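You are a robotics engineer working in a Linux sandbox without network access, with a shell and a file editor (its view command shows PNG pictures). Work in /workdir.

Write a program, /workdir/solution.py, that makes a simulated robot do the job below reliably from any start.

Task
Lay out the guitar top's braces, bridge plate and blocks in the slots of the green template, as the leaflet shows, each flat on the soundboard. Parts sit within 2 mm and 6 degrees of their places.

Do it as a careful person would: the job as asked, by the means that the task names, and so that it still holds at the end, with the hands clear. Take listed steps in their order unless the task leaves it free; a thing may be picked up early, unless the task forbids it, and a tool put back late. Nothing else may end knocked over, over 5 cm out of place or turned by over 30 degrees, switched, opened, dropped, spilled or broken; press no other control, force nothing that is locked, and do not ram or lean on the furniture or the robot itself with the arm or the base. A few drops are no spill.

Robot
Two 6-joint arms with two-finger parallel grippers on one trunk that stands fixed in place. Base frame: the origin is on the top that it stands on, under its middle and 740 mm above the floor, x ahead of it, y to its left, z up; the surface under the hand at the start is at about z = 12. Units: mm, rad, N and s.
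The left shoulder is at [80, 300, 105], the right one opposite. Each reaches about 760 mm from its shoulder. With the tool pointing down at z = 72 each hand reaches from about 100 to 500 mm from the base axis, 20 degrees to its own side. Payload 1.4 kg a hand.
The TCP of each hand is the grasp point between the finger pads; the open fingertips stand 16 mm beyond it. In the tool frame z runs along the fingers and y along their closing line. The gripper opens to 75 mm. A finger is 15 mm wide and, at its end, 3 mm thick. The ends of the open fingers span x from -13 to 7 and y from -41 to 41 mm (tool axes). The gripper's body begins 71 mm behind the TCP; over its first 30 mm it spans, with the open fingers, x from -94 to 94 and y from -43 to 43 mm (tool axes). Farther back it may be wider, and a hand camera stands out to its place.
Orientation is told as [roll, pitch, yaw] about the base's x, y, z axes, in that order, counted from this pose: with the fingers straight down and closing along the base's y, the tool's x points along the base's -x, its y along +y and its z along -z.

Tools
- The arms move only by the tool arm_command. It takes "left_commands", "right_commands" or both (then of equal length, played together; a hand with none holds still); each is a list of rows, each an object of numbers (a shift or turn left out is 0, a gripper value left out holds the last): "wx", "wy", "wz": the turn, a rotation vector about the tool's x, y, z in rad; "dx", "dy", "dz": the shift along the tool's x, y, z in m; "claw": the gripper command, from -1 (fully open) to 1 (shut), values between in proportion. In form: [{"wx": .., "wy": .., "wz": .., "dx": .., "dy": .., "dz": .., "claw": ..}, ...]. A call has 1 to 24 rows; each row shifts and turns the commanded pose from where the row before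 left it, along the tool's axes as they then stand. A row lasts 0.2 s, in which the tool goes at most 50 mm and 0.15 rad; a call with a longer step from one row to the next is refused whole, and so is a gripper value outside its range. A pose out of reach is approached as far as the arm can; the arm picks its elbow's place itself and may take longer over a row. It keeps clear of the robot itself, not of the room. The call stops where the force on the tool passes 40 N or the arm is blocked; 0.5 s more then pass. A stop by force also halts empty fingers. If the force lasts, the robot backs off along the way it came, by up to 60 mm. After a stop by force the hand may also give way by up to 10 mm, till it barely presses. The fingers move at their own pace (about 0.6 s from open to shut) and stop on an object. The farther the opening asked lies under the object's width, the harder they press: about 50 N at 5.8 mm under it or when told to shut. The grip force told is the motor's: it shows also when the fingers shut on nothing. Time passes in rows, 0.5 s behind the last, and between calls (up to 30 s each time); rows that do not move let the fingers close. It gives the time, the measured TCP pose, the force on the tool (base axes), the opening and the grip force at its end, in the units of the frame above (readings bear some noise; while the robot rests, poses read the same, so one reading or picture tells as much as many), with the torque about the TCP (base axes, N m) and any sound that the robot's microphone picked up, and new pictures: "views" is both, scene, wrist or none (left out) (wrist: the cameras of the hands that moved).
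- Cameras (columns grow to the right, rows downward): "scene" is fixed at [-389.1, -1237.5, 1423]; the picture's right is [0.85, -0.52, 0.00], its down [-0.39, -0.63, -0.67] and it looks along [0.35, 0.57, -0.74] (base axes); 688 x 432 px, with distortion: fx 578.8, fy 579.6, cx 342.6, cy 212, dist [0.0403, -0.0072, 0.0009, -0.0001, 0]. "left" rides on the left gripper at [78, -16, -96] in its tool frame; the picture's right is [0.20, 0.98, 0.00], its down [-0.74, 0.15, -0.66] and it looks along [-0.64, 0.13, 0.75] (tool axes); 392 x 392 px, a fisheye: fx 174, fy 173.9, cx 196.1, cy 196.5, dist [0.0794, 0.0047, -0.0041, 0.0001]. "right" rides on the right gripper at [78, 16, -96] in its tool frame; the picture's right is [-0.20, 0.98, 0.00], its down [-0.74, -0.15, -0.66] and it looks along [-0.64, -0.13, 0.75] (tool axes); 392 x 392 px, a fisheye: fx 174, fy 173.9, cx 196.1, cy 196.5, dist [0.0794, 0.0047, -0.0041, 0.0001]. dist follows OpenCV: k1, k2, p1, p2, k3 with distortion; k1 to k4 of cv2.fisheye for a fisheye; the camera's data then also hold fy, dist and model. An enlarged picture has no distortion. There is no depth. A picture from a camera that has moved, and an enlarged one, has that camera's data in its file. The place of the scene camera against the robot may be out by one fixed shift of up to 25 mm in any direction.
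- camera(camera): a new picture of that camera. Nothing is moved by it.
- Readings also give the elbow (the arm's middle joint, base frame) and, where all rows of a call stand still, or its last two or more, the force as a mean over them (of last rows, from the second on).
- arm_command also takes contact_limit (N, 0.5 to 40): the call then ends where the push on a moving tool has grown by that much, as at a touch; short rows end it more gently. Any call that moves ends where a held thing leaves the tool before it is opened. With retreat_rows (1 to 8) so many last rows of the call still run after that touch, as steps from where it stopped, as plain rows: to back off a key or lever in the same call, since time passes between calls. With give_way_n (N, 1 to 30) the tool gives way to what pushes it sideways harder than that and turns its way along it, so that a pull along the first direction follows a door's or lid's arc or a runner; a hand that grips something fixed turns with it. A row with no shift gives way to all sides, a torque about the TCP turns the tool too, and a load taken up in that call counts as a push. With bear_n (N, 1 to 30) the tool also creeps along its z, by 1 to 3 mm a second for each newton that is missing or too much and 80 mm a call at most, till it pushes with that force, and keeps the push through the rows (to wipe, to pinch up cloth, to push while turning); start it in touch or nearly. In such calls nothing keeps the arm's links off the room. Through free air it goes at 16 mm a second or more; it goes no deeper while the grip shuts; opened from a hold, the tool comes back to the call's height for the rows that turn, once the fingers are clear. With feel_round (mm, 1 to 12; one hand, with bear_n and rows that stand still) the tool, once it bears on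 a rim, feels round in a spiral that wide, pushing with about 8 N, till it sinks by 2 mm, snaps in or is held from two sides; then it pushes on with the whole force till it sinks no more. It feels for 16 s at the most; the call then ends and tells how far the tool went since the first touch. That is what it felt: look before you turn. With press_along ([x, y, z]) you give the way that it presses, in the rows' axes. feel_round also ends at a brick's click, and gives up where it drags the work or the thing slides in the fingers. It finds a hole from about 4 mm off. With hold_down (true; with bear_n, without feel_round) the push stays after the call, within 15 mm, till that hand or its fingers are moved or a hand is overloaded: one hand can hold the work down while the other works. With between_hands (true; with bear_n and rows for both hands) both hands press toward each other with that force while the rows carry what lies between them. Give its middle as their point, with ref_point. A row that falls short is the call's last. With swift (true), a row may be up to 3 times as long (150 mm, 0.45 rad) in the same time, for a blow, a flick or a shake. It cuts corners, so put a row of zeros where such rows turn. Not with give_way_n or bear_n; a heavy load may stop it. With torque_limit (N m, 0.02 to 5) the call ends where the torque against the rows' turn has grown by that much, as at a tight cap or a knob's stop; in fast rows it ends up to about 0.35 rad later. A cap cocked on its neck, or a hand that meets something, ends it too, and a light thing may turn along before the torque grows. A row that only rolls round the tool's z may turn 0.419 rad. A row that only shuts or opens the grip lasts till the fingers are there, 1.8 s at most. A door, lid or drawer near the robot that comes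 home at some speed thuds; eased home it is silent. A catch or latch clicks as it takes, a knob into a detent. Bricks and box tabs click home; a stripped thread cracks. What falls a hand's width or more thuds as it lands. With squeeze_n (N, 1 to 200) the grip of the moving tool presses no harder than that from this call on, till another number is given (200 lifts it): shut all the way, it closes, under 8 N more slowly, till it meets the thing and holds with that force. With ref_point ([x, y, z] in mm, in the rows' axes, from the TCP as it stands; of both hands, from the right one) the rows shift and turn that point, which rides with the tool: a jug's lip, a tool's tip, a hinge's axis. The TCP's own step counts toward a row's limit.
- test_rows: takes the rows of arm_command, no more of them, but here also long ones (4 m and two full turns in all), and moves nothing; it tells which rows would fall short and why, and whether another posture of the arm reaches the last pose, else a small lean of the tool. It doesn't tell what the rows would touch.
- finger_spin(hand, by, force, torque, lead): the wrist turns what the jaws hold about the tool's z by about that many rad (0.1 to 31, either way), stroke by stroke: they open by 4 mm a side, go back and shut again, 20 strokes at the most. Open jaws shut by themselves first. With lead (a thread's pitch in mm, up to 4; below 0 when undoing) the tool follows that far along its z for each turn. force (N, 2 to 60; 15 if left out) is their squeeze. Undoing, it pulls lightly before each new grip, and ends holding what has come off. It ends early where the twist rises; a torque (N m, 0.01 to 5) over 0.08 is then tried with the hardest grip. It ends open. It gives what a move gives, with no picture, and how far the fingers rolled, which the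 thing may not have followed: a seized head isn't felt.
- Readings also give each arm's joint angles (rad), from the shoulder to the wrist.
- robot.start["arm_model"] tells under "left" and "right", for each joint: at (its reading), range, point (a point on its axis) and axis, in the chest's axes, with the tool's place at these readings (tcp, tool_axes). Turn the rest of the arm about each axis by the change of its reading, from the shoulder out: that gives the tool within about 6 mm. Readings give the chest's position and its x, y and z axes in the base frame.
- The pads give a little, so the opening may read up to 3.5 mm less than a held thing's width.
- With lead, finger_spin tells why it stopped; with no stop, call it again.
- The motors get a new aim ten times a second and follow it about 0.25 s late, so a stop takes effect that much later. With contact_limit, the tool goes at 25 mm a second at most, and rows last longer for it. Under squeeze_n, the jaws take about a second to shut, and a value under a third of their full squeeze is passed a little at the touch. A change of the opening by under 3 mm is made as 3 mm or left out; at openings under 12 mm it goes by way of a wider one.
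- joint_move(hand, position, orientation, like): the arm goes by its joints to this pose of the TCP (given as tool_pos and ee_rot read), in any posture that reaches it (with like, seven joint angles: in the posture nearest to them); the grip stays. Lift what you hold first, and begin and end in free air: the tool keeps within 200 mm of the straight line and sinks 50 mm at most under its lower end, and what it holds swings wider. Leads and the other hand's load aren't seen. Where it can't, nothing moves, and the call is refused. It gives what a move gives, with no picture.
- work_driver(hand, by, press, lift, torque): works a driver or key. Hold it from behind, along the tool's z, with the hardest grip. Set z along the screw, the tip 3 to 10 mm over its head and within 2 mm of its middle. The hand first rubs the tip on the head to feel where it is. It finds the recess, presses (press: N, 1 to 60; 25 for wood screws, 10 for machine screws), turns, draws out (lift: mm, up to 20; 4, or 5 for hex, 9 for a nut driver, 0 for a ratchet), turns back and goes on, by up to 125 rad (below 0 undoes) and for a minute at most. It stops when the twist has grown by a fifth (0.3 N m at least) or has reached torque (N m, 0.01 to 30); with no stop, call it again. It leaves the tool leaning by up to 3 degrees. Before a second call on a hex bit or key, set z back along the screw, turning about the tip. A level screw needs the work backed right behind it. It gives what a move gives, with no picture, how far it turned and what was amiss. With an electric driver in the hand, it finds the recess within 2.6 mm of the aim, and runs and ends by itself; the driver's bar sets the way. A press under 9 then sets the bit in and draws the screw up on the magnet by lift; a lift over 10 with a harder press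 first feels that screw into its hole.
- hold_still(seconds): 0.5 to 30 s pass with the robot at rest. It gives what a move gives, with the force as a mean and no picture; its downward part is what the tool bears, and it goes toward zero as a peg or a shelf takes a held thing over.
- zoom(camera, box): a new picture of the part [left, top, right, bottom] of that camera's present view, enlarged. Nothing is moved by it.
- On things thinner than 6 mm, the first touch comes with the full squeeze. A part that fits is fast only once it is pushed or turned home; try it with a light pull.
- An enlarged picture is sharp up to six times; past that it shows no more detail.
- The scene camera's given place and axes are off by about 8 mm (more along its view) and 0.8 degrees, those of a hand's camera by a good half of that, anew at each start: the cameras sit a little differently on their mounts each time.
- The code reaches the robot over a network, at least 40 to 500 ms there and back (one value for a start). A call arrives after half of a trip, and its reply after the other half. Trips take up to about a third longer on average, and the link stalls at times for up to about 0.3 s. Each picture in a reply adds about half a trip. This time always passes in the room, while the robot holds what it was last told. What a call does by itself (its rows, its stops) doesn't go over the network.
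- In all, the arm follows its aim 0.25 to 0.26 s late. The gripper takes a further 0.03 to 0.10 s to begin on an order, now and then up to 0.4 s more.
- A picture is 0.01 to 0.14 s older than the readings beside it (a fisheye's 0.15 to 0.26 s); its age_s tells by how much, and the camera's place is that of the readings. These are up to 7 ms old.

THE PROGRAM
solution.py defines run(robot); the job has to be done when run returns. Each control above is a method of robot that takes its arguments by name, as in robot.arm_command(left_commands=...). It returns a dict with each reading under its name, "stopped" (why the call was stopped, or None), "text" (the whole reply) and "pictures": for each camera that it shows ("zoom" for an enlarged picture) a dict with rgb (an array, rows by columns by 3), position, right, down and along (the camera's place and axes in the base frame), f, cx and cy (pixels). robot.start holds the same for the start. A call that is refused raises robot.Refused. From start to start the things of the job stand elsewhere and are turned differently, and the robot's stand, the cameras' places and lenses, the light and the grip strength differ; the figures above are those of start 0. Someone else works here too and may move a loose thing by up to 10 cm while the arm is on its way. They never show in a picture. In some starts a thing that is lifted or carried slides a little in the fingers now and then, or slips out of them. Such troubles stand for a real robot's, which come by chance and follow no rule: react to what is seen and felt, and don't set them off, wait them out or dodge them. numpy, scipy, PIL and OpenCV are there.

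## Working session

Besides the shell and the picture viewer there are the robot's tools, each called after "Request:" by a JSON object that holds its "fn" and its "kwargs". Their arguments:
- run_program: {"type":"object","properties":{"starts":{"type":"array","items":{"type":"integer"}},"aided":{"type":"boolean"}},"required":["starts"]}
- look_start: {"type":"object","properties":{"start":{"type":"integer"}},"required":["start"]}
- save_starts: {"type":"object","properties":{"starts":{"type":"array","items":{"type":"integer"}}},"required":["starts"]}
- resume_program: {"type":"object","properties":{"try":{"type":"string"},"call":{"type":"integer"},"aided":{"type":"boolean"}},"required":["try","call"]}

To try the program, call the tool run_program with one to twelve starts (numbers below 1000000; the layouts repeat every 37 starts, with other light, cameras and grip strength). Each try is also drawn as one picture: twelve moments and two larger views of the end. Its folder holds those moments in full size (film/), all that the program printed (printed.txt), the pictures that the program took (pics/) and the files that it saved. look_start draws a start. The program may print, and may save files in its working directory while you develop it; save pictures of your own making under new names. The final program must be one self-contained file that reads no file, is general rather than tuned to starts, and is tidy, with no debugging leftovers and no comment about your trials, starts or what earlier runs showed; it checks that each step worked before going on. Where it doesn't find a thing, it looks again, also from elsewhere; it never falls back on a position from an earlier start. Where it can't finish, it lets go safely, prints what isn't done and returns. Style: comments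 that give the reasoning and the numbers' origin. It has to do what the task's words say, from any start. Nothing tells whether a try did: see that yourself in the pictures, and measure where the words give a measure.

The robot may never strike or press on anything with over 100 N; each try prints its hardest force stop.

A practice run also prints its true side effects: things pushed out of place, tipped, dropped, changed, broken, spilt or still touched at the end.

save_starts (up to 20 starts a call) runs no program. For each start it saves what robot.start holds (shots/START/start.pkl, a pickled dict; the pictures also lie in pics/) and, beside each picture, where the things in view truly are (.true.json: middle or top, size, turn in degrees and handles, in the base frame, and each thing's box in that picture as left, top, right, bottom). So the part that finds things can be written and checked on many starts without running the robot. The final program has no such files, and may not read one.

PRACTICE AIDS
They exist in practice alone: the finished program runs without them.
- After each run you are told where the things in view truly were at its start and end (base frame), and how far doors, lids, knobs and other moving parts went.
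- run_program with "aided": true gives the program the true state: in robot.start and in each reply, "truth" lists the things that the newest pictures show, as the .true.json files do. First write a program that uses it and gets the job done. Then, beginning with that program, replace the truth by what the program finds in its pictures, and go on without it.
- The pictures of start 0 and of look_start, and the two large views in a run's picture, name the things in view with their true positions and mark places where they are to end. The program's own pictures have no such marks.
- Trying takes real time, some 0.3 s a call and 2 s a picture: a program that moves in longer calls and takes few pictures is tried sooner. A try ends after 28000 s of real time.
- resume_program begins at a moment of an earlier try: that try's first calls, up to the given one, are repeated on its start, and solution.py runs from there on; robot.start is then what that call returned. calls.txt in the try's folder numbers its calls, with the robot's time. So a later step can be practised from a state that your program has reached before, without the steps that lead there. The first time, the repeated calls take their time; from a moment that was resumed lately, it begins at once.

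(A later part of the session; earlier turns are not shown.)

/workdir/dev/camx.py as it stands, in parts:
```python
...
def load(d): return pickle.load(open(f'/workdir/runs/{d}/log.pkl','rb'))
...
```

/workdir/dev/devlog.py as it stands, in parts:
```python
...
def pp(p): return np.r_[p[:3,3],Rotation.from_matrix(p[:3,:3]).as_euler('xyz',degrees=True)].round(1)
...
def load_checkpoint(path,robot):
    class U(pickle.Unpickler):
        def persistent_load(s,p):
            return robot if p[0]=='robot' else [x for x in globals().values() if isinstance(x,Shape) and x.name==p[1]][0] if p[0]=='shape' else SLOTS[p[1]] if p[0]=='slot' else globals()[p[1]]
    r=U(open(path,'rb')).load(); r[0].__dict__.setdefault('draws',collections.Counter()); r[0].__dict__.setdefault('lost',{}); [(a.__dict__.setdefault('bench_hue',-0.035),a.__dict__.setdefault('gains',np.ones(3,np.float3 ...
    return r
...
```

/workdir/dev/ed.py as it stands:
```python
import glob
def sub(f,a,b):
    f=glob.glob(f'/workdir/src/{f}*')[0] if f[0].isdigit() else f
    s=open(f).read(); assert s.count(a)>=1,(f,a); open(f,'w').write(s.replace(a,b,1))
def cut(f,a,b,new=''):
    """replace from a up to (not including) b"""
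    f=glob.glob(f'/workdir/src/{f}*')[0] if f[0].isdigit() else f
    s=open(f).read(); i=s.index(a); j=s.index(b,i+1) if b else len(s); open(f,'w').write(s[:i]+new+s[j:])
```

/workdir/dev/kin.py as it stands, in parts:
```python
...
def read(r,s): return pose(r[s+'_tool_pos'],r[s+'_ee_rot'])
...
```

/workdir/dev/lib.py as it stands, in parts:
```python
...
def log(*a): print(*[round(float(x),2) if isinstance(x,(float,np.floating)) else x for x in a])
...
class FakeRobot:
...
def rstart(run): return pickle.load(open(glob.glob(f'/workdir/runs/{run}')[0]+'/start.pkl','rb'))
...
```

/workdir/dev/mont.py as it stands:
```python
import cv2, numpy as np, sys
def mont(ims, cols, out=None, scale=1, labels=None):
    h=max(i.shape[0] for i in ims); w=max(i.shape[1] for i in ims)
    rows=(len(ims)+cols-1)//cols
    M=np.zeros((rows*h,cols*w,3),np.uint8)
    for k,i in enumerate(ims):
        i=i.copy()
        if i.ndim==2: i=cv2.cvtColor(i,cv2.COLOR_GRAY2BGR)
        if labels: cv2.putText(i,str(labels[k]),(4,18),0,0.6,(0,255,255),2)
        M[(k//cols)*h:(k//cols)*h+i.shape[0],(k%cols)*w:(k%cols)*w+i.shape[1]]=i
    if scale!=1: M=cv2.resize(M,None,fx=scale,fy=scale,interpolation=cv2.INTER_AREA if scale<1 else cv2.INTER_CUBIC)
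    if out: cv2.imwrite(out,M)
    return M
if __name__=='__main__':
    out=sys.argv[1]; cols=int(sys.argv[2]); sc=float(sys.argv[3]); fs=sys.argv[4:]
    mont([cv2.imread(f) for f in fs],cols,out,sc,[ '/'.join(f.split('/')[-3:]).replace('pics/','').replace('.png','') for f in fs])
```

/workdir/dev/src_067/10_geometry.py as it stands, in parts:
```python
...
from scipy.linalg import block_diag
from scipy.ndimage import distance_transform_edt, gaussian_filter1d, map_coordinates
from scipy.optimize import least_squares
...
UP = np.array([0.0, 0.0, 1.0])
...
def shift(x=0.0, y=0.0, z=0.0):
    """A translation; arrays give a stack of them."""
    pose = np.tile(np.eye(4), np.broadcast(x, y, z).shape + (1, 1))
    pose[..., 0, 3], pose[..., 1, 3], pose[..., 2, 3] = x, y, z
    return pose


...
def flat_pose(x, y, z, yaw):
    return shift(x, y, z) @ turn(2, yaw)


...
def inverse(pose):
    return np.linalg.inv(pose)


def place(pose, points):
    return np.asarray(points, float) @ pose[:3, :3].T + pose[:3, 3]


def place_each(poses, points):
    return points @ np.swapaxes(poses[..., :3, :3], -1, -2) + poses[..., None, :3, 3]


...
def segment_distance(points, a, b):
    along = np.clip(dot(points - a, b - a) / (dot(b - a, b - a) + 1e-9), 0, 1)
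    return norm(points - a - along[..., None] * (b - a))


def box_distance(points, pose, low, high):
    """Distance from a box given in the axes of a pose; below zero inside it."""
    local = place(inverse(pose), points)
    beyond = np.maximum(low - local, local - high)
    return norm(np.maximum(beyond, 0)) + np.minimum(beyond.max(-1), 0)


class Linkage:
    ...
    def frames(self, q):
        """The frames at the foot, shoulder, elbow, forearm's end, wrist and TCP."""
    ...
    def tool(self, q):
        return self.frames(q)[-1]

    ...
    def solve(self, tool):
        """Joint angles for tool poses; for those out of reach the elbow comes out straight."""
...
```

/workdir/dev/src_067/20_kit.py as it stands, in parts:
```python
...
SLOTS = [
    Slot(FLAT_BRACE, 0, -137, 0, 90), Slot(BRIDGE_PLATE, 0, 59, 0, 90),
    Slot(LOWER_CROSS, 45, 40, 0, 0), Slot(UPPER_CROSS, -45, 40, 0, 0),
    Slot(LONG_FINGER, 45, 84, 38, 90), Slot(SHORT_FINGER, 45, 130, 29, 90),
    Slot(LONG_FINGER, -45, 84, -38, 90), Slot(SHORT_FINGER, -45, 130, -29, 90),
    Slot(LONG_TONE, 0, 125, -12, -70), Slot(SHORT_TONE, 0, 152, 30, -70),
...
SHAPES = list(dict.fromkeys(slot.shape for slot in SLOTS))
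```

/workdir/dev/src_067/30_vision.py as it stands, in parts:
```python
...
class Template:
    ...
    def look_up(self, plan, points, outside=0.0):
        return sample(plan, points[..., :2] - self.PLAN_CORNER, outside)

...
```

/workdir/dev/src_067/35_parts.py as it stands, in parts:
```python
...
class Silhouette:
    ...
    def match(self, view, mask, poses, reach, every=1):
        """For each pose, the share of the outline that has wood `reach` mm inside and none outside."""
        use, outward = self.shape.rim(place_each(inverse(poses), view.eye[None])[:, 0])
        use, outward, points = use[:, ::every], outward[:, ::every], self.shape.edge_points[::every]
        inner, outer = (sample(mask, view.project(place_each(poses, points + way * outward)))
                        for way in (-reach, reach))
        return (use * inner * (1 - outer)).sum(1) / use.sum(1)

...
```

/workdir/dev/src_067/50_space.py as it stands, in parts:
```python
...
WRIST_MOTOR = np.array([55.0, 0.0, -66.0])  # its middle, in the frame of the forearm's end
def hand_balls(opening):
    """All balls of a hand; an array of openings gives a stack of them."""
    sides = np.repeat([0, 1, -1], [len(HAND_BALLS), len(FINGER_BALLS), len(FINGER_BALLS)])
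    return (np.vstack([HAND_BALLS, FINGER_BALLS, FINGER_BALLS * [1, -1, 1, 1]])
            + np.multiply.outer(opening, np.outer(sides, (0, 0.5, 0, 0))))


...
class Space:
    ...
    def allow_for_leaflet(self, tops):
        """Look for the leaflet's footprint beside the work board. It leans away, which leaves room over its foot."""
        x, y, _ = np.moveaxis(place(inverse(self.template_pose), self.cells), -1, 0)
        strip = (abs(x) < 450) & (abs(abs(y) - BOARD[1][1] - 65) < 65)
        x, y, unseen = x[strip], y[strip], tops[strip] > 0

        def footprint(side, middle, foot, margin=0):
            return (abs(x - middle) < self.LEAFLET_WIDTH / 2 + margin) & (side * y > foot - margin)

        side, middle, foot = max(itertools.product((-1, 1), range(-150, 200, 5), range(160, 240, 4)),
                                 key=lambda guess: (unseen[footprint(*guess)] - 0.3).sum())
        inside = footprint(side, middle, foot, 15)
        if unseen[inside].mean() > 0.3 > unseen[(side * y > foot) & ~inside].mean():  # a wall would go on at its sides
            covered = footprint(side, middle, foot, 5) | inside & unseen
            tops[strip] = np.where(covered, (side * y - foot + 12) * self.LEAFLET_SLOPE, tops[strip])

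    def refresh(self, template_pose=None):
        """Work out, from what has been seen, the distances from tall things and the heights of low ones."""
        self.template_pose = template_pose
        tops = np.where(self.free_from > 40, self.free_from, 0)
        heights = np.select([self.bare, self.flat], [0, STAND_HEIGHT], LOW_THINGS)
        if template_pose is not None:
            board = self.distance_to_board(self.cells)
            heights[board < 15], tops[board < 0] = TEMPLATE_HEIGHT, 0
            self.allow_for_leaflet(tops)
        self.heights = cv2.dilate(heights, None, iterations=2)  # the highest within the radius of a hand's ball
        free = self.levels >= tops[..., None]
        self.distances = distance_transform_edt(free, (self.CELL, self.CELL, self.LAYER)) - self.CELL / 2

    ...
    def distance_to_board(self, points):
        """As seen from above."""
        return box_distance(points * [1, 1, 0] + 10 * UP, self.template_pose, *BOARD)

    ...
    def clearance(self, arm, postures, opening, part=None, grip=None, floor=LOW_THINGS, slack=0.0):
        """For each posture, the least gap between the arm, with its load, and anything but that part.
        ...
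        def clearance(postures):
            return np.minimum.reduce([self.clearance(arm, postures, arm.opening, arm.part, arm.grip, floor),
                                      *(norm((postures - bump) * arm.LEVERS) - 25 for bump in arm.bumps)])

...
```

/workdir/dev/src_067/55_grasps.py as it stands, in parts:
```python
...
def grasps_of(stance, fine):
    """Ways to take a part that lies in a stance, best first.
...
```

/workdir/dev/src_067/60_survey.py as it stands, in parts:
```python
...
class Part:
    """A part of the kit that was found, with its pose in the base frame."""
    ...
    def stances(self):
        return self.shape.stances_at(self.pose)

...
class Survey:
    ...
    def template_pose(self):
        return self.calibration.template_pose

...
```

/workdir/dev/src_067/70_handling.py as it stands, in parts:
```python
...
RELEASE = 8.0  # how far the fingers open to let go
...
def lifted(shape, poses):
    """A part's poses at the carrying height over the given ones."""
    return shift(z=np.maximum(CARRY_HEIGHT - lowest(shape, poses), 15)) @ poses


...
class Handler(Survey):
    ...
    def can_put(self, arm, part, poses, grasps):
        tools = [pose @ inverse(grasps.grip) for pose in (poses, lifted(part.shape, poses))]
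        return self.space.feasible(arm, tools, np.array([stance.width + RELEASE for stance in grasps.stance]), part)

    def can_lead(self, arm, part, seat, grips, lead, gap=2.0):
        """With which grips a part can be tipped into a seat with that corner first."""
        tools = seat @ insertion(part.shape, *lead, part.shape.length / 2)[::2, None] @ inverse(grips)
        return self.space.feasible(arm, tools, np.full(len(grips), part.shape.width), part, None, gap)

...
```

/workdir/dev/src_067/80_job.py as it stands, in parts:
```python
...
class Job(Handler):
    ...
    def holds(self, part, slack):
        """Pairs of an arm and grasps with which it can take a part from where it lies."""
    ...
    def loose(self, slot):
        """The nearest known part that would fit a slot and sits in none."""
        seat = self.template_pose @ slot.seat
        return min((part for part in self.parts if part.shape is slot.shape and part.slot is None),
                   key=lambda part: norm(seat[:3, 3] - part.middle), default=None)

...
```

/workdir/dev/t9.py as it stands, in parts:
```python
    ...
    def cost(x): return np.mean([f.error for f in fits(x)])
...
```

```bash
cd /workdir && grep -n "SETBACK no hand" runs/069_start117/log.txt | cut -c1-40 | tr '\n' ' '; cat > dev/t82.py <<'E'
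from lib import *
run='069_start117'
import re
ns=[int(re.match(r'\[(\d+)',l)[1]) for l in open(f'/workdir/runs/{run}/log.txt') if 'SETBACK no hand' in l]
job=load_checkpoint(f'/workdir/runs/{run}/cp/{ns[0]}.pkl',FakeRobot(rstart(run)))[0]; job.__class__=Job
S=job.space; print(pp(job.template_pose))
tops=np.where(S.free_from>40,S.free_from,0); tops[S.distance_to_board(S.cells)<0]=0; raw=tops.copy(); S.allow_for_leaflet(tops)
i0,i1,j0,j1=78,96,62,120
print('y',S.cells[0,j0:j1:2,1].astype(int))
for T in (raw,tops):
    for i in range(i0,i1): print(int(S.cells[i,0,0]),' '.join('  .' if t==0 else 'inf' if t>1e4 else '%3d'%t for t in T[i,j0:j1:2]))
    print()
E
cd dev && python t82.py; grep -h -o '"name": "leaflet"[^}]*' ../shots/6/pics/*.true.json | head -1 | cut -c1-400
```

```text
435:[488] SETBACK no hand gets to the sl 441:[494] SETBACK no hand gets to the sl 448:[503] SETBACK no hand gets to the sl 455:[514] SETBACK no hand gets to the sl 462:[523] SETBACK no hand gets to the sl 468:[529] SETBACK no hand gets to the sl 474:[535] SETBACK no hand gets to the sl 481:[544] SETBACK no hand gets to the sl 489:[555] SETBACK no hand gets to the sl 497:[566] SETBACK no hand gets to the sl 903:[970] SETBACK no hand gets to the sl 909:[977] SETBACK no hand gets to the sl 916:[986] SETBACK no hand gets to the sl 922:[992] SETBACK no hand gets to the sl 929:[1001] SETBACK no hand gets to the s 936:[1010] SETBACK no hand gets to the s 942:[1016] SETBACK no hand gets to the s [ 350.1 -233.1   19.     0.     0.   -90.3]
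y [-530 -510 -490 -470 -450 -430 -410 -390 -370 -350 -330 -310 -290 -270 -250 -230 -210 -190 -170 -150 -130 -110  -90  -70  -50  -30  -10   10   30]
480   .   .   .   .   .   .   .   .   .   .   .   .   .   .   .   .   .   .   .   .   .   .   .   .   .   .   .   .   .
490   .   .   .   .   .   .   .   .   .   .   .   .   .   .   .   .   .   .   .   .   .   .   .   .   .   .   .   .   .
500   .   .   .   .   .   .   .   .   .   .   .   .   .   .   .   .   .   .   .   .   .   .   .   .   .   .   .   .   .
510   .   .   .   .   .   .   .   .   .   .   .   .   .   .   .   .   .   .   .   .   .   .   .   .   .   .   .   .   .
520   .   .   .   .   .   .   .   .   .   .   . inf   .   .   .   .   .   .   .   .   .   .   .   .   .   .   .   .   .
530   .   .   .   .   . 100 inf inf inf inf inf inf   .   .   .   .   .   .   .   .   .   .   .   .   .   .   .   .   .
540   .   .   .   .   . 120 inf inf inf inf inf inf inf inf inf inf inf inf   .   .   .   .   .   .   .   .   .   .   .
550   .   .   .   .   . 140 inf inf inf inf inf inf inf inf inf inf inf inf inf inf inf inf inf inf inf  80   .   .   .
560   .   .   .   .  60 inf inf inf inf inf inf inf inf inf inf inf inf inf inf inf inf inf inf inf inf inf   .   .   .
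570   .   .   .   .  80 inf inf inf inf inf inf inf inf inf inf inf inf inf inf inf inf inf inf inf inf   .   .   .   .
580   .   .   .   . 100 inf inf inf inf inf inf inf inf inf inf inf inf inf inf inf inf inf inf inf inf   .   .   .   .
590   .   .   .   . inf inf inf inf inf inf inf inf inf inf inf inf inf inf inf inf inf inf inf inf inf   .   .   .   .
600   .   .   .   . inf inf inf inf inf inf inf inf inf inf inf inf inf inf inf inf inf inf inf inf inf   .   .   .   .
610   .   .   .   . inf inf inf inf inf inf inf inf inf inf inf inf inf inf inf inf inf inf inf inf inf   .   .   .   .
620   .   .   .   . inf inf inf inf inf inf inf inf inf inf inf inf inf inf inf inf inf inf inf inf inf   .   .   .   .
630   .   .   .   . inf inf inf inf inf inf inf inf inf inf inf inf inf inf inf inf inf inf inf inf inf   .   .   .   .
640   .   .   .   . inf inf inf inf inf inf inf inf inf inf inf inf inf inf inf inf inf inf inf inf inf   .   .   .   .
650   .   .   .   . inf inf inf inf inf inf inf inf inf inf inf inf inf inf inf inf inf inf inf inf inf   .   .   .   .

480   .   .   .   .   .   .   .   .   .   .   .   .   .   .   .   .   .   .   .   .   .   .   .   .   .   .   .   .   .
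490   .   .   .   .   .   .   .   .   .   .   .   .   .   .   .   .   .   .   .   .   .   .   .   .   .   .   .   .   .
500   .   .   .   .   .   .   .   .   .   .   .   .   .   .   .   .   .   .   .   .   .   .   .   .   .   .   .   .   .
510   .   .   .   .   .   .   .   .   .   .   .   .   .   .   .   .   .   .   .   .   .   .   .   .   .   .   .   .   .
520   .   .   .   .   .   .   .   .   .   .   .   6   .   .   .   .   .   .   .   .   .   .   .   .   .   .   .   .   .
530   .   .   .   .  36  35  35  35  34  34  34  33  33  33  32  32  32  31  31  31  30  30  30  29  29  29   .   .   .
540   .   .   .   .  63  63  63  62  62  62  61  61  61  60  60  60  59  59  59  58  58  58  57  57  57  56   .   .   .
550   .   .   .   .  91  90  90  90  89  89  89  88  88  88  87  87  87  86  86  86  85  85  85  84  84  84   .   .   .
560   .   .   .   . 118 118 118 117 117 117 116 116 116 115 115 115 114 114 114 113 113 113 112 112 112 111   .   .   .
570   .   .   .   . 146 145 145 145 144 144 144 143 143 143 142 142 142 141 141 141 140 140 140 139 139 139   .   .   .
580   .   .   .   . 173 173 173 172 172 172 171 171 171 170 170 170 169 169 169 168 168 168 167 167 167 166   .   .   .
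590   .   .   .   . 201 200 200 200 199 199 199 198 198 198 197 197 197 196 196 196 195 195 195 194 194 194   .   .   .
600   .   .   .   . 228 228 228 227 227 227 226 226 226 225 225 225 224 224 224 223 223 223 222 222 222 221   .   .   .
610   .   .   .   . 256 255 255 255 254 254 254 253 253 253 252 252 252 251 251 251 250 250 250 249 249 249   .   .   .
620   .   .   .   . 283 283 283 282 282 282 281 281 281 280 280 280 279 279 279 278 278 278 277 277 277 276   .   .   .
630   .   .   .   . 311 310 310 310 309 309 309 308 308 308 307 307 307 306 306 306 305 305 305 304 304 304   .   .   .
640   .   .   .   . inf inf inf inf inf inf inf inf inf inf inf inf inf inf inf inf inf inf 332 332 332 331   .   .   .
650   .   .   .   . inf inf inf inf inf inf inf inf inf inf inf inf inf inf inf inf inf inf inf inf inf   .   .   .   .
```

```bash
cd /workdir && cat > dev/t83.py <<'E'
from lib import *
run='069_start117'
for n in (488,1016,1022):
    import os
    cps=sorted(int(os.path.basename(f)[:-4]) for f in glob.glob(f'/workdir/runs/{run}/cp/*.pkl')); n=min(c for c in cps if c>=n)
    job=load_checkpoint(f'/workdir/runs/{run}/cp/{n}.pkl',FakeRobot(rstart(run)))[0]; job.__class__=Job
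    S=job.space; slot=[s for s in SLOTS if s.shape.name=='short finger brace' and (job.template_pose@s.seat)[0,3]>400][0]; part=job.loose(slot)
    print(n,pp(job.template_pose),pp(part.pose),[len(a.bumps) for a in job.arms])
    arm=job.arms[1]
    for seat in slot.seats:
        pose=job.template_pose@seat; g=grasps_of(part.shape.stances[0],True)
        post=[arm.solve(p@inverse(g.grip)) for p in (pose,lifted(part.shape,pose))]
        op=np.full(len(g),part.shape.width+RELEASE)
        room=np.min([arm.room(p) for p in post],0); cl=[S.clearance(arm,np.nan_to_num(p),op,part,floor=-5) for p in post]
        print(' room',room.round(2)); print(' cl0',cl[0].round()); print(' cl1',cl[1].round())
        ok=job.can_put(arm,part,pose,g); print(ok.sum(),[job.can_lead(arm,part,pose,g.grip,l).sum() for l in part.shape.leads])
E
cd dev && python t83.py 2>&1 | cut -c1-200 | head -60; grep -h -A12 '"leaflet"' ../shots/6/pics/000_scene.true.json | tr -d ' \n' | cut -c1-400
```

```text
488 [ 350.1 -233.1   19.     0.     0.   -90.3] [ 447.  -701.4    1.2    0.1   -0.   106.1] [0, 0]
 room [ 0.23 -0.23  0.12  0.33 -0.19 -0.26  0.    0.42 -0.17 -0.3  -0.13  0.51 -0.14 -0.34 -0.31  0.6  -0.12 -0.38  0.69 -0.42  0.77 -0.47  0.86 -0.52]
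 cl0 [-24.   1. -17. -23.   4. -16. -23. -32.   2. -32. -38. -38.  -7. -37. -48. -24. -11. -37. -21. -33. -11. -27.  -2. -27.]
 cl1 [-24.   1. -17. -23.   5. -16. -18. -32.   2. -32. -30. -38.  -7. -37. -39. -24. -11. -37. -21. -33. -11. -23.  -2. -27.]
0 [np.int64(0), np.int64(0), np.int64(0), np.int64(0)]
 room [-0.23  0.23 -0.19 -0.26  0.12  0.33 -0.17 -0.3   0.    0.42 -0.14 -0.34 -0.13  0.51 -0.12 -0.38 -0.31  0.6  -0.42  0.69 -0.47  0.77 -0.52  0.86]
 cl0 [  1. -24.   4. -16. -17. -23.   2. -32. -23. -32.  -7. -37. -38. -38. -11. -37. -48. -24. -33. -21. -27. -11. -27.  -2.]
 cl1 [  1. -24.   5. -16. -17. -23.   2. -32. -18. -32.  -7. -37. -30. -38. -11. -37. -39. -24. -33. -21. -23. -11. -27.  -2.]
0 [np.int64(0), np.int64(0), np.int64(0), np.int64(0)]
1016 [ 350.1 -232.9   19.     0.     0.   -90.3] [ 374.   150.8    0.3   -0.     0.2 -100.2] [0, 0]
 room [ 0.23 -0.23  0.12  0.33 -0.2  -0.26  0.    0.42 -0.17 -0.3  -0.13  0.51 -0.14 -0.34 -0.3   0.6  -0.12 -0.38  0.69 -0.42  0.77 -0.47  0.86 -0.52]
 cl0 [-24.   1. -17. -23.   4. -16. -23. -32.   2. -32. -38. -39.  -7. -37. -48. -24. -11. -37. -21. -33. -11. -27.  -2. -27.]
 cl1 [-24.   1. -17. -23.   6. -16. -18. -32.   2. -32. -29. -39.  -7. -37. -39. -24. -11. -37. -21. -33. -11. -23.  -2. -27.]
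0 [np.int64(0), np.int64(0), np.int64(0), np.int64(0)]
 room [-0.23  0.23 -0.2  -0.26  0.12  0.33 -0.17 -0.3   0.    0.42 -0.14 -0.34 -0.13  0.51 -0.12 -0.38 -0.3   0.6  -0.42  0.69 -0.47  0.77 -0.52  0.86]
 cl0 [  1. -24.   4. -16. -17. -23.   2. -32. -23. -32.  -7. -37. -38. -39. -11. -37. -48. -24. -33. -21. -27. -11. -27.  -2.]
 cl1 [  1. -24.   6. -16. -17. -23.   2. -32. -18. -32.  -7. -37. -29. -39. -11. -37. -39. -24. -33. -21. -23. -11. -27.  -2.]
0 [np.int64(0), np.int64(0), np.int64(0), np.int64(0)]
1026 [ 350.1 -232.9   19.     0.     0.   -90.3] [374.7 152.8   0.2   0.4  -0.5  80.4] [0, 0]
 room [ 0.23 -0.23  0.12  0.33 -0.2  -0.26  0.    0.42 -0.17 -0.3  -0.13  0.51 -0.14 -0.34 -0.3   0.6  -0.12 -0.38  0.69 -0.42  0.77 -0.47  0.86 -0.52]
 cl0 [  0.   6. -12.   8.   4.   4. -23.  14.   2.  -3. -38.  14.   0. -10. -48.  14.  -1. -20.  13. -27.   5. -27.   0. -27.]
 cl1 [  7.  22.  -5.  14.  29.  13. -18.  22.  29.   4. -29.  29.  28.  -5. -39.  29.  27. -14.  29. -19.  23. -23.  12. -27.]
6 [np.int64(1), np.int64(4), np.int64(1), np.int64(3)]
 room [-0.23  0.23 -0.2  -0.26  0.12  0.33 -0.17 -0.3   0.    0.42 -0.14 -0.34 -0.13  0.51 -0.12 -0.38 -0.3   0.6  -0.42  0.69 -0.47  0.77 -0.52  0.86]
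 cl0 [  6.   0.   4.   4. -12.   8.   2.  -3. -23.  14.   0. -10. -38.  14.  -1. -20. -48.  14. -27.  13. -27.   5. -27.   0.]
 cl1 [ 22.   7.  29.  13.  -5.  14.  29.   4. -18.  22.  28.  -5. -29.  29.  27. -14. -39.  29. -19.  29. -23.  23. -27.  12.]
6 [np.int64(3), np.int64(1), np.int64(4), np.int64(1)]
```

```bash
cd /workdir/dev && sed -i 's/i0,i1,j0,j1=78,96,62,120/i0,i1,j0,j1=80,86,68,96/; s/j0:j1:2/j0:j1/g' t82.py && python t82.py && python - <<'E'
import glob,json
for s in range(37):
    T={}
    for f in glob.glob(f'/workdir/shots/{s}/pics/*.true.json'):
        for t in json.load(open(f))['things']:
            if 'centre' in t and ('leaflet' in t['name'] or 'template' in t['name']): T[t['name'],tuple(round(x) for x in t['centre'][:2])]=round(t['yaw'])
    print(s,T,end='; ')
E
```

```text
[ 350.1 -233.1   19.     0.     0.   -90.3]
y [-470 -460 -450 -440 -430 -420 -410 -400 -390 -380 -370 -360 -350 -340 -330 -320 -310 -300 -290 -280 -270 -260 -250 -240 -230 -220 -210 -200]
500   .   .   .   .   .   .   .   .   .   .   .   .   .   .   .   .   .   .   .   .   .   .   .   .   .   .   .   .
510   .   .   .   .   .   .   .   .   .   .   .   .   .   .   .   .   . inf   .   .   .   .   .   .   .   .   .   .
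520   .   .   .   .   .   .   .   .   .   .   .   .   .   .   . inf inf   .   .   .   .   .   .   .   .   .   .   .
530   .   .   .  60 100 160 inf   . inf inf inf inf inf inf inf inf inf   .   .   .   .   .   .   .   .   .   .   .
540   .   .   .  80 120 160 inf inf inf inf inf inf inf inf inf inf inf inf inf inf inf inf inf inf inf inf inf inf
550   .   .   . 100 140 inf inf inf inf inf inf inf inf inf inf inf inf inf inf inf inf inf inf inf inf inf inf inf

500   .   .   .   .   .   .   .   .   .   .   .   .   .   .   .   .   .   .   .   .   .   .   .   .   .   .   .   .
510   .   .   .   .   .   .   .   .   .   .   .   .   .   .   .   .   . inf   .   .   .   .   .   .   .   .   .   .
520   .   .   .   .   .   .   .   .   .   .   .   .   .   .   .   6   6   .   .   .   .   .   .   .   .   .   .   .
530   .   .  36  36  35  35  35  35  35  35  34  34  34  34  34  34  33  33  33  33  33  33  32  32  32  32  32  32
540   .   .  63  63  63  63  63  62  62  62  62  62  62  61  61  61  61  61  61  60  60  60  60  60  60  59  59  59
550   .   .  91  91  90  90  90  90  90  90  89  89  89  89  89  89  88  88  88  88  88  88  87  87  87  87  87  87

0 {}; 1 {('leaflet', (538, -52)): -133}; 2 {('leaflet', (538, 380)): -90}; 3 {}; 4 {}; 5 {}; 6 {}; 7 {}; 8 {}; 9 {}; 10 {}; 11 {}; 12 {}; 13 {}; 14 {}; 15 {}; 16 {}; 17 {}; 18 {}; 19 {}; 20 {}; 21 {}; 22 {}; 23 {}; 24 {}; 25 {}; 26 {}; 27 {}; 28 {}; 29 {}; 30 {}; 31 {}; 32 {('leaflet', (624, 103)): -86}; 33 {}; 34 {}; 35 {('leaflet', (573, 130)): -91}; 36 {('leaflet', (588, 330)): -90}; 
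```

```bash
cd /workdir && PYTHONPATH=dev python - <<'E'
from ed import *
sub('50','''            covered = footprint(side, middle, foot, 5) | inside & unseen
''','''            covered = footprint(side, middle, foot, 5) | footprint(side, middle, 0, 15) & unseen  # also its shade
''')
sub('50','''        tops = np.where(self.free_from > 40, self.free_from, 0)
''','''        tops = grey_opening(np.where(self.free_from > 40, self.free_from, 0), 2)  # nothing tall is one cell thin
''')
sub('10','distance_transform_edt, gaussian_filter1d, map_coordinates','distance_transform_edt, gaussian_filter1d, grey_opening, map_coordinates')
E
cd dev; sed -i 's/    S=job.space; slot/    job.space.refresh(job.template_pose); S=job.space; slot/' t83.py; python t83.py 2>&1 | grep "int64"; cat ../src/40_arm.py
```

```text
7 [np.int64(2), np.int64(6), np.int64(5), np.int64(6)]
7 [np.int64(6), np.int64(5), np.int64(6), np.int64(2)]
6 [np.int64(1), np.int64(4), np.int64(1), np.int64(3)]
6 [np.int64(3), np.int64(1), np.int64(4), np.int64(1)]
6 [np.int64(1), np.int64(4), np.int64(1), np.int64(3)]
6 [np.int64(3), np.int64(1), np.int64(4), np.int64(1)]


# ----------------------------------------------------------------------------------------------
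# An arm: its moves, its camera and its calibration
# ----------------------------------------------------------------------------------------------

class Setback(Exception):
    """A step did not work; whoever catches this looks at things anew."""


class Arm:
    """`q`, `goal` and `aim` are joint angles as read, as wanted and as commanded."""

    FULL_OPENING = 75.0
    DROPPED = "the part has left the hand"
    FOLDED = np.array([0, -0.55, 1.35, 1.68, 0, 0])  # the hand 300 mm up and within 240 mm of the foot
    LEVERS = np.array([450, 450, 350, 260, 200, 160])  # about the hand's way for each rad of a joint
    ROW_UNITS = np.array([1000, 1000, 1000, 1, 1, 1])
    FRICTION = np.array([1.5, 2.5, 2, 9, 9, 8]) / 1000  # how far each joint stops short of its aim
    BODY_GREY = np.array([0.97, 1, 1.02])  # the gripper's colour, averaged over many cameras and lights

    def __init__(self, robot, side):
        start = robot.start
        self.robot, self.side = robot, side
        chest = frame(np.transpose(start["chest axes"]), start["chest position"])
        self.linkage = Linkage(start["arm_model"][side], chest)
        self.zero, self.stand = np.zeros(6), np.eye(4)  # the errors of the joints' zeros and of the foot
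        self.bench_hue, self.bench_warmth = -0.043, 0.35  # the bench's colour as its camera shows it
        self.part = self.grip = None  # what it holds, and that part's pose in the tool's frame
        self.stance = None  # in which it took that part
        self.bumps = []  # postures that it has failed to reach
        self.note(start)
        self.aim = self.goal = self.q
        self.first_picture = start["pictures"][side]
        body = self.first_picture["rgb"][310:385, 175:215].mean((0, 1))  # here every picture shows the gripper
        self.gains = (self.BODY_GREY * body[1] / body).astype(np.float32)  # the white balance that follows from it
        self.mount = self.finger_mount = inverse(self.linkage.tool(self.q)) @ View(self.first_picture).pose

    def folded(self, azimuth=1.3, spin=0.0):
        """A folded posture, by default the one out of the other arm's way. Angles count toward its own side."""
        return self.FOLDED + np.sign(self.linkage.foot[1]) * np.array([azimuth, 0, 0, 0, 0, spin])

    def note(self, reply):
        axes = Rotation.from_euler("xyz", reply[f"{self.side}_ee_rot"]).as_matrix()
        self.q = self.linkage.solve(frame(axes, reply[f"{self.side}_tool_pos"]) @ TOOL_DOWN)
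        self.opening = reply[f"{self.side}_width"]
        self.force = np.array(reply.get(f"{self.side}_mean force", reply[f"{self.side}_ft_force"]))
        if self.part is not None:
            self.part.pose = self.tool @ self.grip

    def frames(self, q):
        """Where the links truly are at these readings."""
        return [self.stand @ pose for pose in self.linkage.frames(q + self.zero + self.linkage.sag(q))]

    @property
    def tool(self):
        return self.frames(self.q)[-1]

    def solve(self, tool):
        """The readings at which the tool truly has these poses."""
        q = self.linkage.solve(inverse(self.stand) @ tool) - self.zero
        return q - self.linkage.sag(q - self.linkage.sag(q))

    def room(self, q):
        """The angle left to the nearest limit, be it of a reading or of the joint itself."""
        return np.minimum(self.linkage.room(q), self.linkage.room(q + self.zero))

    def play(self, aims, opening=None, **options):
        """Play one row for each of up to 24 aims. If the arm does not get there, gives the reason."""
        rows, commanded = [], self.linkage.tool(self.aim)
        for pose in self.linkage.tool(aims):
            # The robot rounds a row to 0.1 mm and 0.1 mrad; the next row makes up for that.
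            step = (to_twist(inverse(commanded) @ pose) / self.ROW_UNITS).round(4)
            commanded = commanded @ from_twist(step * self.ROW_UNITS)
            rows.append(dict(zip(("dx", "dy", "dz", "wx", "wy", "wz"), step.tolist())))
        if opening is not None:
            rows[0]["claw"] = float(np.clip(1 - 2 * opening / self.FULL_OPENING, -1, 1))
        try:
            reply = self.robot.arm_command(**{f"{self.side}_commands": rows}, **options)
        except self.robot.Refused as refusal:
            return str(refusal)
        self.note(reply)
        keep('send', self.side, self.aim, self.linkage.solve(commanded), self.q, aims, self.force, reply['text'])  #DEV
        stopped = reply["stopped"] or next((reply[key] for key in reply if "out of reach" in key), None)
        self.aim = self.q if stopped else self.linkage.solve(commanded)  # a stop makes the robot aim where it is
        if self.part is not None and (self.opening < self.stance.width - 4 or "left the tool" in str(stopped)):
            self.part = self.grip = None
            return self.DROPPED
        if not stopped and norm((self.linkage.tool(self.q) - commanded)[:3, 3]) > 20:
            return "the hand is far from its aim"
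        return stopped

    def send(self, aims, opening=None, **options):
        """Play rows for all aims. If the arm meets something, note where, and back off along the way it came."""
        aims = np.array([self.aim, *aims])
        for first in range(1, len(aims), 24):
            reason = self.play(aims[first:first + 24], opening, **options)
            if reason and reason != self.DROPPED:
                passed = norm((aims[:first + 24] - self.q) * self.LEVERS).argmin()
                self.bumps += [self.q, aims[min(passed + 2, len(aims) - 1)]]
                self.play(self.paced([self.aim, *aims[passed::-1][:4]], 35)[:24])
            if reason:
                log('stop', reason)  #DEV
                self.goal = self.aim
                raise Setback(f"the {self.side} arm was stopped: {reason}")

    def paced(self, corners, pace):
        """A posture for each row of a way through corners, at up to `pace` mm a row, easing in and out."""
        dense = np.vstack([corners[:1], *(np.linspace(a, b, 21)[1:] for a, b in zip(corners, corners[1:]))])
        poses = self.linkage.tool(dense)
        steps = to_twist(inverse(poses[:-1]) @ poses[1:])
        effort = np.r_[0, np.cumsum(np.maximum(norm(steps[:, :3]) / pace, norm(steps[:, 3:]) / (0.025 + pace / 400)))]
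        count = int(np.ceil(effort[-1])) + 2
        speeds = np.minimum(np.minimum(np.arange(1, count + 1), np.arange(count, 0, -1)), 3)
        marks = np.cumsum(speeds) / speeds.sum() * effort[-1]
        return np.transpose([np.interp(marks, effort, angles) for angles in dense.T])

    def follow(self, postures, pace=35.0, rest=3):
        """Go through postures and come to rest."""
        if self.linkage.room(postures[-1]) < -0.03:
            raise Setback(f"the {self.side} arm does not reach that far")
        aims, lead = [], self.aim - self.goal
        for goal in self.paced([self.goal, *postures], pace):
            # Each joint is aimed ahead by what its friction holds it back.
            lead = np.clip(lead + 10 * (goal - self.goal), -self.FRICTION, self.FRICTION)
            self.goal = goal
            aims.append(np.clip(goal + lead, self.linkage.low, self.linkage.high))
        self.send([*aims, *[aims[-1]] * rest])

    def settle(self):
        """Shake the friction out of the joints, which shows where the robot really aims.

        All rows are relative, so without this a small difference would never be made good.
        """
        self.send([self.goal + self.FRICTION * size for size in np.repeat([2.5, -2, 1.5, -1.1, 0.7, 0], 2)])
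        off = to_twist(inverse(self.linkage.tool(self.aim)) @ self.linkage.tool(self.q))
        log('settle', tw(from_twist(off)))  #DEV
        trust = 1 if norm(off * [1, 1, 1, 200, 200, 200]) > 2.5 else 0.5  # any call scatters by half a mm
        self.aim = self.goal = self.aim + trust * (self.q - self.aim)

    def glide(self, *tools, pace=12.0, rest=1):
        """Go through tool poses that lie near each other."""
        self.follow(self.solve(np.array(tools)), pace, rest)
        log('glide off', (self.tool - tools[-1])[:3, 3].round(1), 'dq', (1000 * (self.q - self.goal)).round(), 'F', self.force)  #DEV

    def reach(self, tool):
        """Glide to a pose, and edge the aim on till the height is right to half a mm."""
        self.glide(tool)
        for _ in range(10):
            off = (self.tool - tool)[2, 3]
            if abs(off) < 0.5:
                break
            self.send([self.aim + self.solve(shift(z=-0.6 * np.clip(off, -2, 2)) @ tool) - self.goal] * 4)

    def lift(self, tool):
        """Rise to a pose, or, if that is out of reach, about as high by leaning the upper arm back."""
        posture = self.solve(tool)
        if self.room(posture) < 0.02:
            lever = norm(self.tool[:2, 3] - self.linkage.foot[:2])
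            posture = self.goal - np.eye(6)[1] * min((tool - self.tool)[2, 3] / lever, 0.3)
        self.follow([np.clip(posture, self.linkage.low + 0.02, self.linkage.high - 0.02)], 12)

    def lower(self, tool, depth):
        """Come down to a pose and go on by steps till the hand lags and bears on something."""
        self.glide(tool, pace=6)
        free_force, free_lag = min(self.force[2], 3), min((self.tool - tool)[2, 3], 1)
        for sunk in np.arange(2, depth + 1.5, 1.5):
            self.glide(shift(z=-sunk) @ tool)
            lag = (self.tool - tool)[2, 3] + sunk
            if lag - free_lag > 1.3 and self.force[2] - free_force > 3:
                return True
            free_lag = min(free_lag, (lag + free_lag) / 2)
        return False

    def open_to(self, opening, squeeze=200):
        self.send([self.aim] * 3, opening, squeeze_n=squeeze)  # solid wood bears the full squeeze

    def look(self):
        return View(self.robot.camera(camera=self.side)["pictures"][self.side], self)

    def zoom(self, points, least=0.19):
        """An enlarged view of the points, at least so many rad to each side (0.19 is six times)."""
        lens = View(self.first_picture, self)

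        def window(points):
            local = place(inverse(lens.pose), points)
            plane = local[:, :2] / np.maximum(local[:, 2:], 0.05 * norm(local)[:, None])
            return np.array([plane.min(0), plane.max(0)])

        # The picture spans the box's corners without the fisheye's bend, so work back from that span.
        low, high = np.clip(window(points), -1.9, 1.9)
        middle = (low + high) / 2
        half = np.clip(0.55 * max(high - low), least * np.hypot(1, norm(middle)), 1.3)
        wanted = np.array([middle - half, middle + half])

        def misfit(box):
            corners = box[[[0, 1], [0, 3], [2, 1], [2, 3]]]
            return (window(lens.eye + lens.rays(corners)) - wanted).ravel()

        centre, size = lens.project(place(lens.pose, (*middle, 1))), lens.size[0]
        box = least_squares(misfit, np.clip(np.r_[centre - 8, centre + 8], 1, size - 1), bounds=(0, size)).x
        log('box', box, wanted.ravel())  #DEV
        try:
            return View(self.robot.zoom(camera=self.side, box=box.tolist())["pictures"]["zoom"], self)
        except self.robot.Refused as refusal:
            raise Setback(f"no enlarged view: {refusal}") from refusal

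    def find_mount(self):
        """See where the camera truly sits by looking at the fingers at three openings."""
        views = []
        for opening in (self.FULL_OPENING, 40, 10):
            self.open_to(opening)
            views.append(self.zoom(place(self.tool, [(7, y, z) for y in (-42, 42) for z in (20, -10)])))
        fit = Fingers().fit(views)
        log('mount', self.side, fit.share, tw(inverse(views[0].tool) @ fit.pose))  #DEV
        if fit.share > 0.7:
            self.mount = self.finger_mount = inverse(fit.pose) @ views[0].pose
        return fit.share > 0.7


class Calibration:
    """The errors of both arms and the template's pose, from sightings of the template and the bench."""

    # How large an arm's errors may well be: joint zeros, the pose of its foot, its camera's mount.
    SPREAD = np.array([0.02, 0.012, 0.012, 0.04, 0.04, 0.04,
                       8, 4, 2, 0.01, 0.025, 0.001,
                       0.2, 0.2, 0.2, 0.006, 0.006, 0.006])

    def __init__(self, arms, template_pose):
        self.arms, self.template_pose = arms, template_pose
        self.sightings = {arm.side: [] for arm in arms}
        self.levels = {arm.side: [] for arm in arms}
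        self.values = np.r_[template_pose[:3, 3], yaw_of(template_pose), np.zeros(len(self.SPREAD) * len(arms))]

    def add(self, view, fit):
        camera = inverse(fit.pose) @ view.pose
        # The fit's uncertainty, carried over to the camera, plus the arm's own play (1 mm, 4 mrad).
        back = camera[:3, :3].T
        carry = np.block([[back, back @ np.cross(camera[:3, 3], np.eye(3))], [np.zeros((3, 3)), back]])
        spread = carry @ inverse(fit.information) @ carry.T + np.diag([1] * 3 + [0.004 ** 2] * 3)
        self.sightings[view.side].append((view.q, camera, inverse(np.linalg.cholesky(spread))))

    def add_level(self, arm, point, doubt):
        """Note that a point, as the arm now sees or feels it, lies on the bench."""
        self.levels[arm.side].append((arm.q, place(inverse(arm.tool), [point]), doubt))

    @staticmethod
    def unpack(arm, errors):
        foot = shift(*arm.linkage.foot)
        return errors[:6], foot @ from_twist(errors[6:12]) @ inverse(foot), from_twist(errors[12:]) @ arm.finger_mount

    def misfit(self, values):
        template = flat_pose(*values[:4])
        misfits = [[(values[2] - TEMPLATE_HEIGHT) / 0.3]]
        for arm, errors in zip(self.arms, values[4:].reshape(len(self.arms), -1)):
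            zero, stand, mount = self.unpack(arm, errors)
            misfits.append(errors / self.SPREAD)
            if self.sightings[arm.side]:
                q, cameras, weights = map(np.array, zip(*self.sightings[arm.side]))
                tools = stand @ arm.linkage.tool(q + zero + arm.linkage.sag(q))
                misfits.append((weights @ to_twist(inverse(template @ cameras) @ tools @ mount)[..., None]).ravel())
            if self.levels[arm.side]:
                q, points, doubts = map(np.array, zip(*self.levels[arm.side]))
                tools = stand @ arm.linkage.tool(q + zero + arm.linkage.sag(q))
                misfits.append(place_each(tools, points)[:, 0, 2] / doubts)
        return np.concatenate(misfits)

    def solve(self):
        self.values = least_squares(self.misfit, self.values, loss="soft_l1", f_scale=2, x_scale="jac", max_nfev=15).x
        self.template_pose = flat_pose(*self.values[:4])
        for arm, errors in zip(self.arms, self.values[4:].reshape(len(self.arms), -1)):
            arm.zero, arm.stand, arm.mount = self.unpack(arm, errors)
```

```bash
cd /workdir/dev && cat > t84.py <<'E'
from lib import *
import os
run='069_start115'
cps=sorted(int(os.path.basename(f)[:-4]) for f in glob.glob(f'/workdir/runs/{run}/cp/*.pkl'))
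job=load_checkpoint(f'/workdir/runs/{run}/cp/{cps[-1]}.pkl',FakeRobot(rstart(run)))[0]; job.__class__=Job
job.space.refresh(job.template_pose)
sh=[s for s in SHAPES if s.name=='short finger brace'][0]; print(sh.size,[a.linkage.foot for a in job.arms],job.arms[0].linkage.low,job.arms[0].linkage.high)
if __name__=='__main__':
  p=Part(sh,flat_pose(126,286,0,np.radians(-142)))
  for arm in job.arms:
    g=grasps_of(sh.stances[0],False); q=arm.solve(p.pose@g.tool); r=arm.room(q)>0.05
    print(arm.side,len(g),r.sum())
    if r.any():
        c=job.space.clearance(arm,q[r],g.opening[r],p,floor=-5); print(np.sort(c)[-10:].round()); k=np.flatnonzero(r)[c.argmax()]; print(pp(g.tool[k]),q[k],g.cost[k])
  xs=range(20,240,20); print('    ',list(xs))
  for y in range(140,480,20):
    row=[]
    for x in xs:
        n=m=0
        for yaw in (0,45,90,135):
            p=Part(sh,flat_pose(x,y,0,np.radians(yaw)))
            if box_distance(place(p.pose,sh.outline),shift(*job.arms[0].linkage.foot),(-37,-101,0),(37,101,22)).min()<2: continue
            m+=1; n+=not job.holds(p,0)
        row.append(f'{n}/{m}')
    print(y,' '.join(row))
E
time python t84.py
```

```text
[40.  7. 12.] [array([ 60. , 300.1,   0. ]), array([  60. , -299.9,    0. ])] [-3.02 -1.54  0.3  -1.3  -1.54 -2.06] [2.58 2.06 2.81 1.78 1.54 2.06]
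left 8380 4817
[-5. -4. -4. -4. -4. -4. -4. -4. -1. -1.]
[-17.1   4.8  19.8 155.3 -13.7   6.2] [-0.   -0.01  2.2   1.36  0.1   0.75] 5.952107603284632
right 8380 1070
[-44. -44. -43. -43. -42. -41. -41. -41. -40. -39.]
[ -6.2   6.8  20.4 147.6   8.5  -5.3] [ 1.28  1.07  0.46  1.05  0.37 -0.78] 9.049591172475752
     [20, 40, 60, 80, 100, 120, 140, 160, 180, 200, 220]
140 0/4 0/4 0/4 0/4 0/4 0/4 0/4 0/4 0/4 0/4 0/4
160 0/4 0/4 0/4 0/4 0/4 0/4 0/4 0/4 0/4 0/4 0/4
180 0/3 0/3 0/3 0/3 0/3 0/4 0/4 0/4 0/4 0/4 0/4
200 1/1 0/0 0/0 0/0 1/1 0/4 0/4 0/4 0/4 0/4 0/4
220 0/0 0/0 0/0 0/0 0/0 1/4 1/4 0/4 0/4 0/4 0/4
240 0/0 0/0 0/0 0/0 0/0 1/4 1/4 0/4 0/4 0/4 0/4
260 0/0 0/0 0/0 0/0 0/0 4/4 1/4 0/4 0/4 0/4 0/4
280 0/0 0/0 0/0 0/0 0/0 4/4 1/4 0/4 0/4 0/4 0/4
300 0/0 0/0 0/0 0/0 0/0 4/4 2/4 1/4 1/4 0/4 0/4
320 0/0 0/0 0/0 0/0 0/0 4/4 2/4 0/4 0/4 0/4 0/4
340 0/0 0/0 0/0 0/0 0/0 4/4 1/4 0/4 0/4 0/4 0/4
360 0/0 0/0 0/0 0/0 0/0 1/4 1/4 0/4 0/4 0/4 0/4
380 0/0 0/0 0/0 0/0 0/0 1/4 1/4 0/4 0/4 0/4 0/4
400 1/1 0/0 0/0 0/0 1/1 0/4 0/4 0/4 0/4 0/4 0/4
420 0/3 0/3 0/3 0/3 0/3 0/4 0/4 0/4 0/4 0/4 0/4
440 0/4 0/4 0/4 0/4 0/4 0/4 0/4 0/4 0/4 0/4 0/4
460 0/4 0/4 0/4 0/4 0/4 0/4 0/4 0/4 0/4 0/4 0/4
real	2m58.842s
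user	2m57.288s
sys	0m0.130s
```

```bash
cd /workdir/dev && cat > t85.py <<'E'
exec(open('t84.py').read().split("if __name__")[0])
arm=job.arms[0]; S=job.space
def terms(postures,opening,part):
    _, shoulder, elbow, forearm, _, tool = arm.frames(postures)
    motor = place_each(forearm, WRIST_MOTOR[None])
    shoulder, elbow, forearm = (pose[:, None, :3, 3] for pose in (shoulder, elbow, forearm))
    balls = hand_balls(opening)
    links = elbow + (forearm - elbow) * np.linspace(0, 1, 5)[:, None]
    points = np.concatenate([links, motor, place_each(tool, balls[..., :3])], 1)
    radii = np.r_[45, 45, 45, 45, 50, 43, np.atleast_2d(balls[..., 3])[0]]
    on_hand, bulky = np.arange(len(radii)) > 5, radii > 15
    f=arm.linkage.foot
    G=dict(tall=S.look_up(S.distances,points),cyl=segment_distance(points,f,f+105*UP)-66,plate=box_distance(points, shift(*f), (-37, -101, 0), (37, 101, 22)) - 22 * bulky,upper=np.where(on_hand, segment_distance(points, shoulder, elbow) - 59, np.inf),low=np.where(bulky,points[...,2]-S.look_up(S.heights,points),np.inf))
    return {k:((v-radii).min(1),(v-radii).argmin(1)) for k,v in G.items()}
for x,y,yaw in ((126,286,-142),(120,300,0),(120,300,90),(140,300,90),(140,260,45),(160,300,90)):
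    p=Part(sh,flat_pose(x,y,0,np.radians(yaw)))
    g=grasps_of(sh.stances[0],False); q=arm.solve(p.pose@g.tool); r=arm.room(q)>0.05; g=g[r]; q=q[r]
    T=terms(q,g.opening,p); c=np.min([t[0] for t in T.values()],0)
    print(x,y,yaw)
    for k in np.argsort(-c)[:3]: print('  ',{n:(int(t[0][k]),int(t[1][k])) for n,t in T.items()},pp(g.tool[k])[3:],round(g.cost[k],1),q[k])
E
python t85.py; grep -h -i "own body\|itself\|too close\|self" ../runs/0[0-6]*/log.txt 2>/dev/null | grep -i "stop" | cut -c1-260 | sed 's/^\[[0-9]*\] //' | sort | uniq -c | sort -rn | head -8
```

```text
[40.  7. 12.] [array([ 60. , 300.1,   0. ]), array([  60. , -299.9,    0. ])] [-3.02 -1.54  0.3  -1.3  -1.54 -2.06] [2.58 2.06 2.81 1.78 1.54 2.06]
126 286 -142
   {'tall': (114, 5), 'cyl': (0, 22), 'plate': (28, 22), 'upper': (0, 18), 'low': (1, 6)} [155.3 -13.7   6.2] 6.0 [-0.   -0.01  2.2   1.36  0.1   0.75]
   {'tall': (130, 5), 'cyl': (-1, 22), 'plate': (27, 22), 'upper': (0, 18), 'low': (8, 6)} [155.7  -9.1   4.1] 5.8 [-0.07 -0.08  2.23  1.35  0.14  0.8 ]
   {'tall': (138, 5), 'cyl': (-3, 22), 'plate': (25, 22), 'upper': (6, 14), 'low': (1, 6)} [147.6  -8.5   5.3] 9.0 [-0.16  0.04  2.19  1.4   0.18  0.93]
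120 300 0
   {'tall': (96, 5), 'cyl': (-5, 40), 'plate': (22, 40), 'upper': (-20, 19), 'low': (-12, 8)} [-153.8  -22.7  149.3] 6.4 [ 0.08  0.12  2.17  1.38 -0.21 -0.58]
   {'tall': (102, 4), 'cyl': (-9, 22), 'plate': (18, 22), 'upper': (-21, 18), 'low': (-21, 6)} [ 152.8  -27.2 -146.8] 6.6 [-0.02  0.19  2.15  1.4   0.1   0.53]
   {'tall': (94, 4), 'cyl': (-9, 40), 'plate': (18, 40), 'upper': (-19, 19), 'low': (-21, 8)} [-152.8  -27.2  146.8] 6.6 [ 0.04  0.19  2.15  1.4  -0.19 -0.56]
120 300 90
   {'tall': (249, 18), 'cyl': (-15, 40), 'plate': (-5, 6), 'upper': (-12, 12), 'low': (9, 8)} [-161.7  -28.7   -9. ] 4.1 [-0.97  0.03  2.29  1.35  0.03 -0.66]
   {'tall': (159, 4), 'cyl': (-15, 21), 'plate': (11, 22), 'upper': (-13, 14), 'low': (24, 9)} [146.4  16.9 169.1] 9.3 [-0.17 -0.1   2.26  1.52  0.21  1.71]
   {'tall': (208, 18), 'cyl': (-15, 39), 'plate': (11, 38), 'upper': (-7, 12), 'low': (20, 8)} [-146.4  -16.9  -10.9] 9.3 [-0.67  0.07  2.23  1.42 -0.09 -1.03]
140 300 90
   {'tall': (188, 18), 'cyl': (3, 39), 'plate': (31, 38), 'upper': (7, 12), 'low': (27, 8)} [-147.1  -12.7   -8.1] 9.2 [-0.53  0.08  2.18  1.43 -0.09 -1.14]
   {'tall': (116, 5), 'cyl': (3, 39), 'plate': (31, 40), 'upper': (4, 12), 'low': (14, 14)} [-147.1   12.7    8.1] 9.2 [ 0.08 -0.03  2.2   1.5  -0.27 -1.64]
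   {'tall': (130, 5), 'cyl': (3, 21), 'plate': (31, 22), 'upper': (3, 14), 'low': (22, 9)} [147.1  12.7 171.9] 9.2 [-0.06 -0.03  2.2   1.49  0.19  1.61]
140 260 45
   {'tall': (155, 4), 'cyl': (14, 22), 'plate': (37, 22), 'upper': (19, 14), 'low': (22, 7)} [ 147.9   -4.2 -177.3] 9.0 [-0.28  0.07  2.13  1.42  0.13  1.13]
   {'tall': (174, 4), 'cyl': (14, 22), 'plate': (37, 22), 'upper': (16, 14), 'low': (29, 7)} [148.   0. 180.] 9.0 [-0.35  0.03  2.15  1.42  0.17  1.19]
   {'tall': (157, 18), 'cyl': (15, 38), 'plate': (38, 41), 'upper': (14, 9), 'low': (17, 18)} [-146.4   16.9   10.9] 9.3 [-0.48  0.03  2.14  1.54 -0.23 -1.84]
160 300 90
   {'tall': (168, 18), 'cyl': (23, 38), 'plate': (48, 6), 'upper': (26, 12), 'low': (27, 8)} [-147.1  -12.7   -8.1] 9.2 [-0.48  0.14  2.11  1.44 -0.06 -1.18]
   {'tall': (168, 18), 'cyl': (23, 39), 'plate': (51, 38), 'upper': (24, 12), 'low': (33, 8)} [-147.6   -8.5   -5.3] 9.0 [-0.41  0.11  2.12  1.44 -0.1  -1.23]
   {'tall': (126, 4), 'cyl': (23, 22), 'plate': (51, 22), 'upper': (24, 14), 'low': (24, 9)} [146.4  16.9 169.1] 9.3 [-0.13  0.05  2.11  1.51  0.23  1.68]
      1 Traceback (most recent call last): File "solution.py", line 2629, in wrapped try: fn(Spy(robot)) ~~^^^^^^^^^^^^ File "solution.py", line 2578, in run job.work() ~~~~~~~~^^ File "solution.py", line 2561, in work self.fill_slots() ~~~~~~~~~~~~~~~^^ File "
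      1 Traceback (most recent call last): File "solution.py", line 1924, in wrapped try: fn(Spy(robot)) ~~^^^^^^^^^^^^ File "solution.py", line 1881, in run job.fill(slot) ~~~~~~~~^^^^^^ File "solution.py", line 1854, in fill self.search(near) ~~~~~~~~~~~^^^^^^
      1 Traceback (most recent call last): File "solution.py", line 1842, in wrapped try: fn(Spy(robot)) ~~^^^^^^^^^^^^ File "solution.py", line 1802, in run job.park(arm) ~~~~~~~~^^^^^ File "solution.py", line 1254, in park arm.follow(self.space.route(arm, post
```

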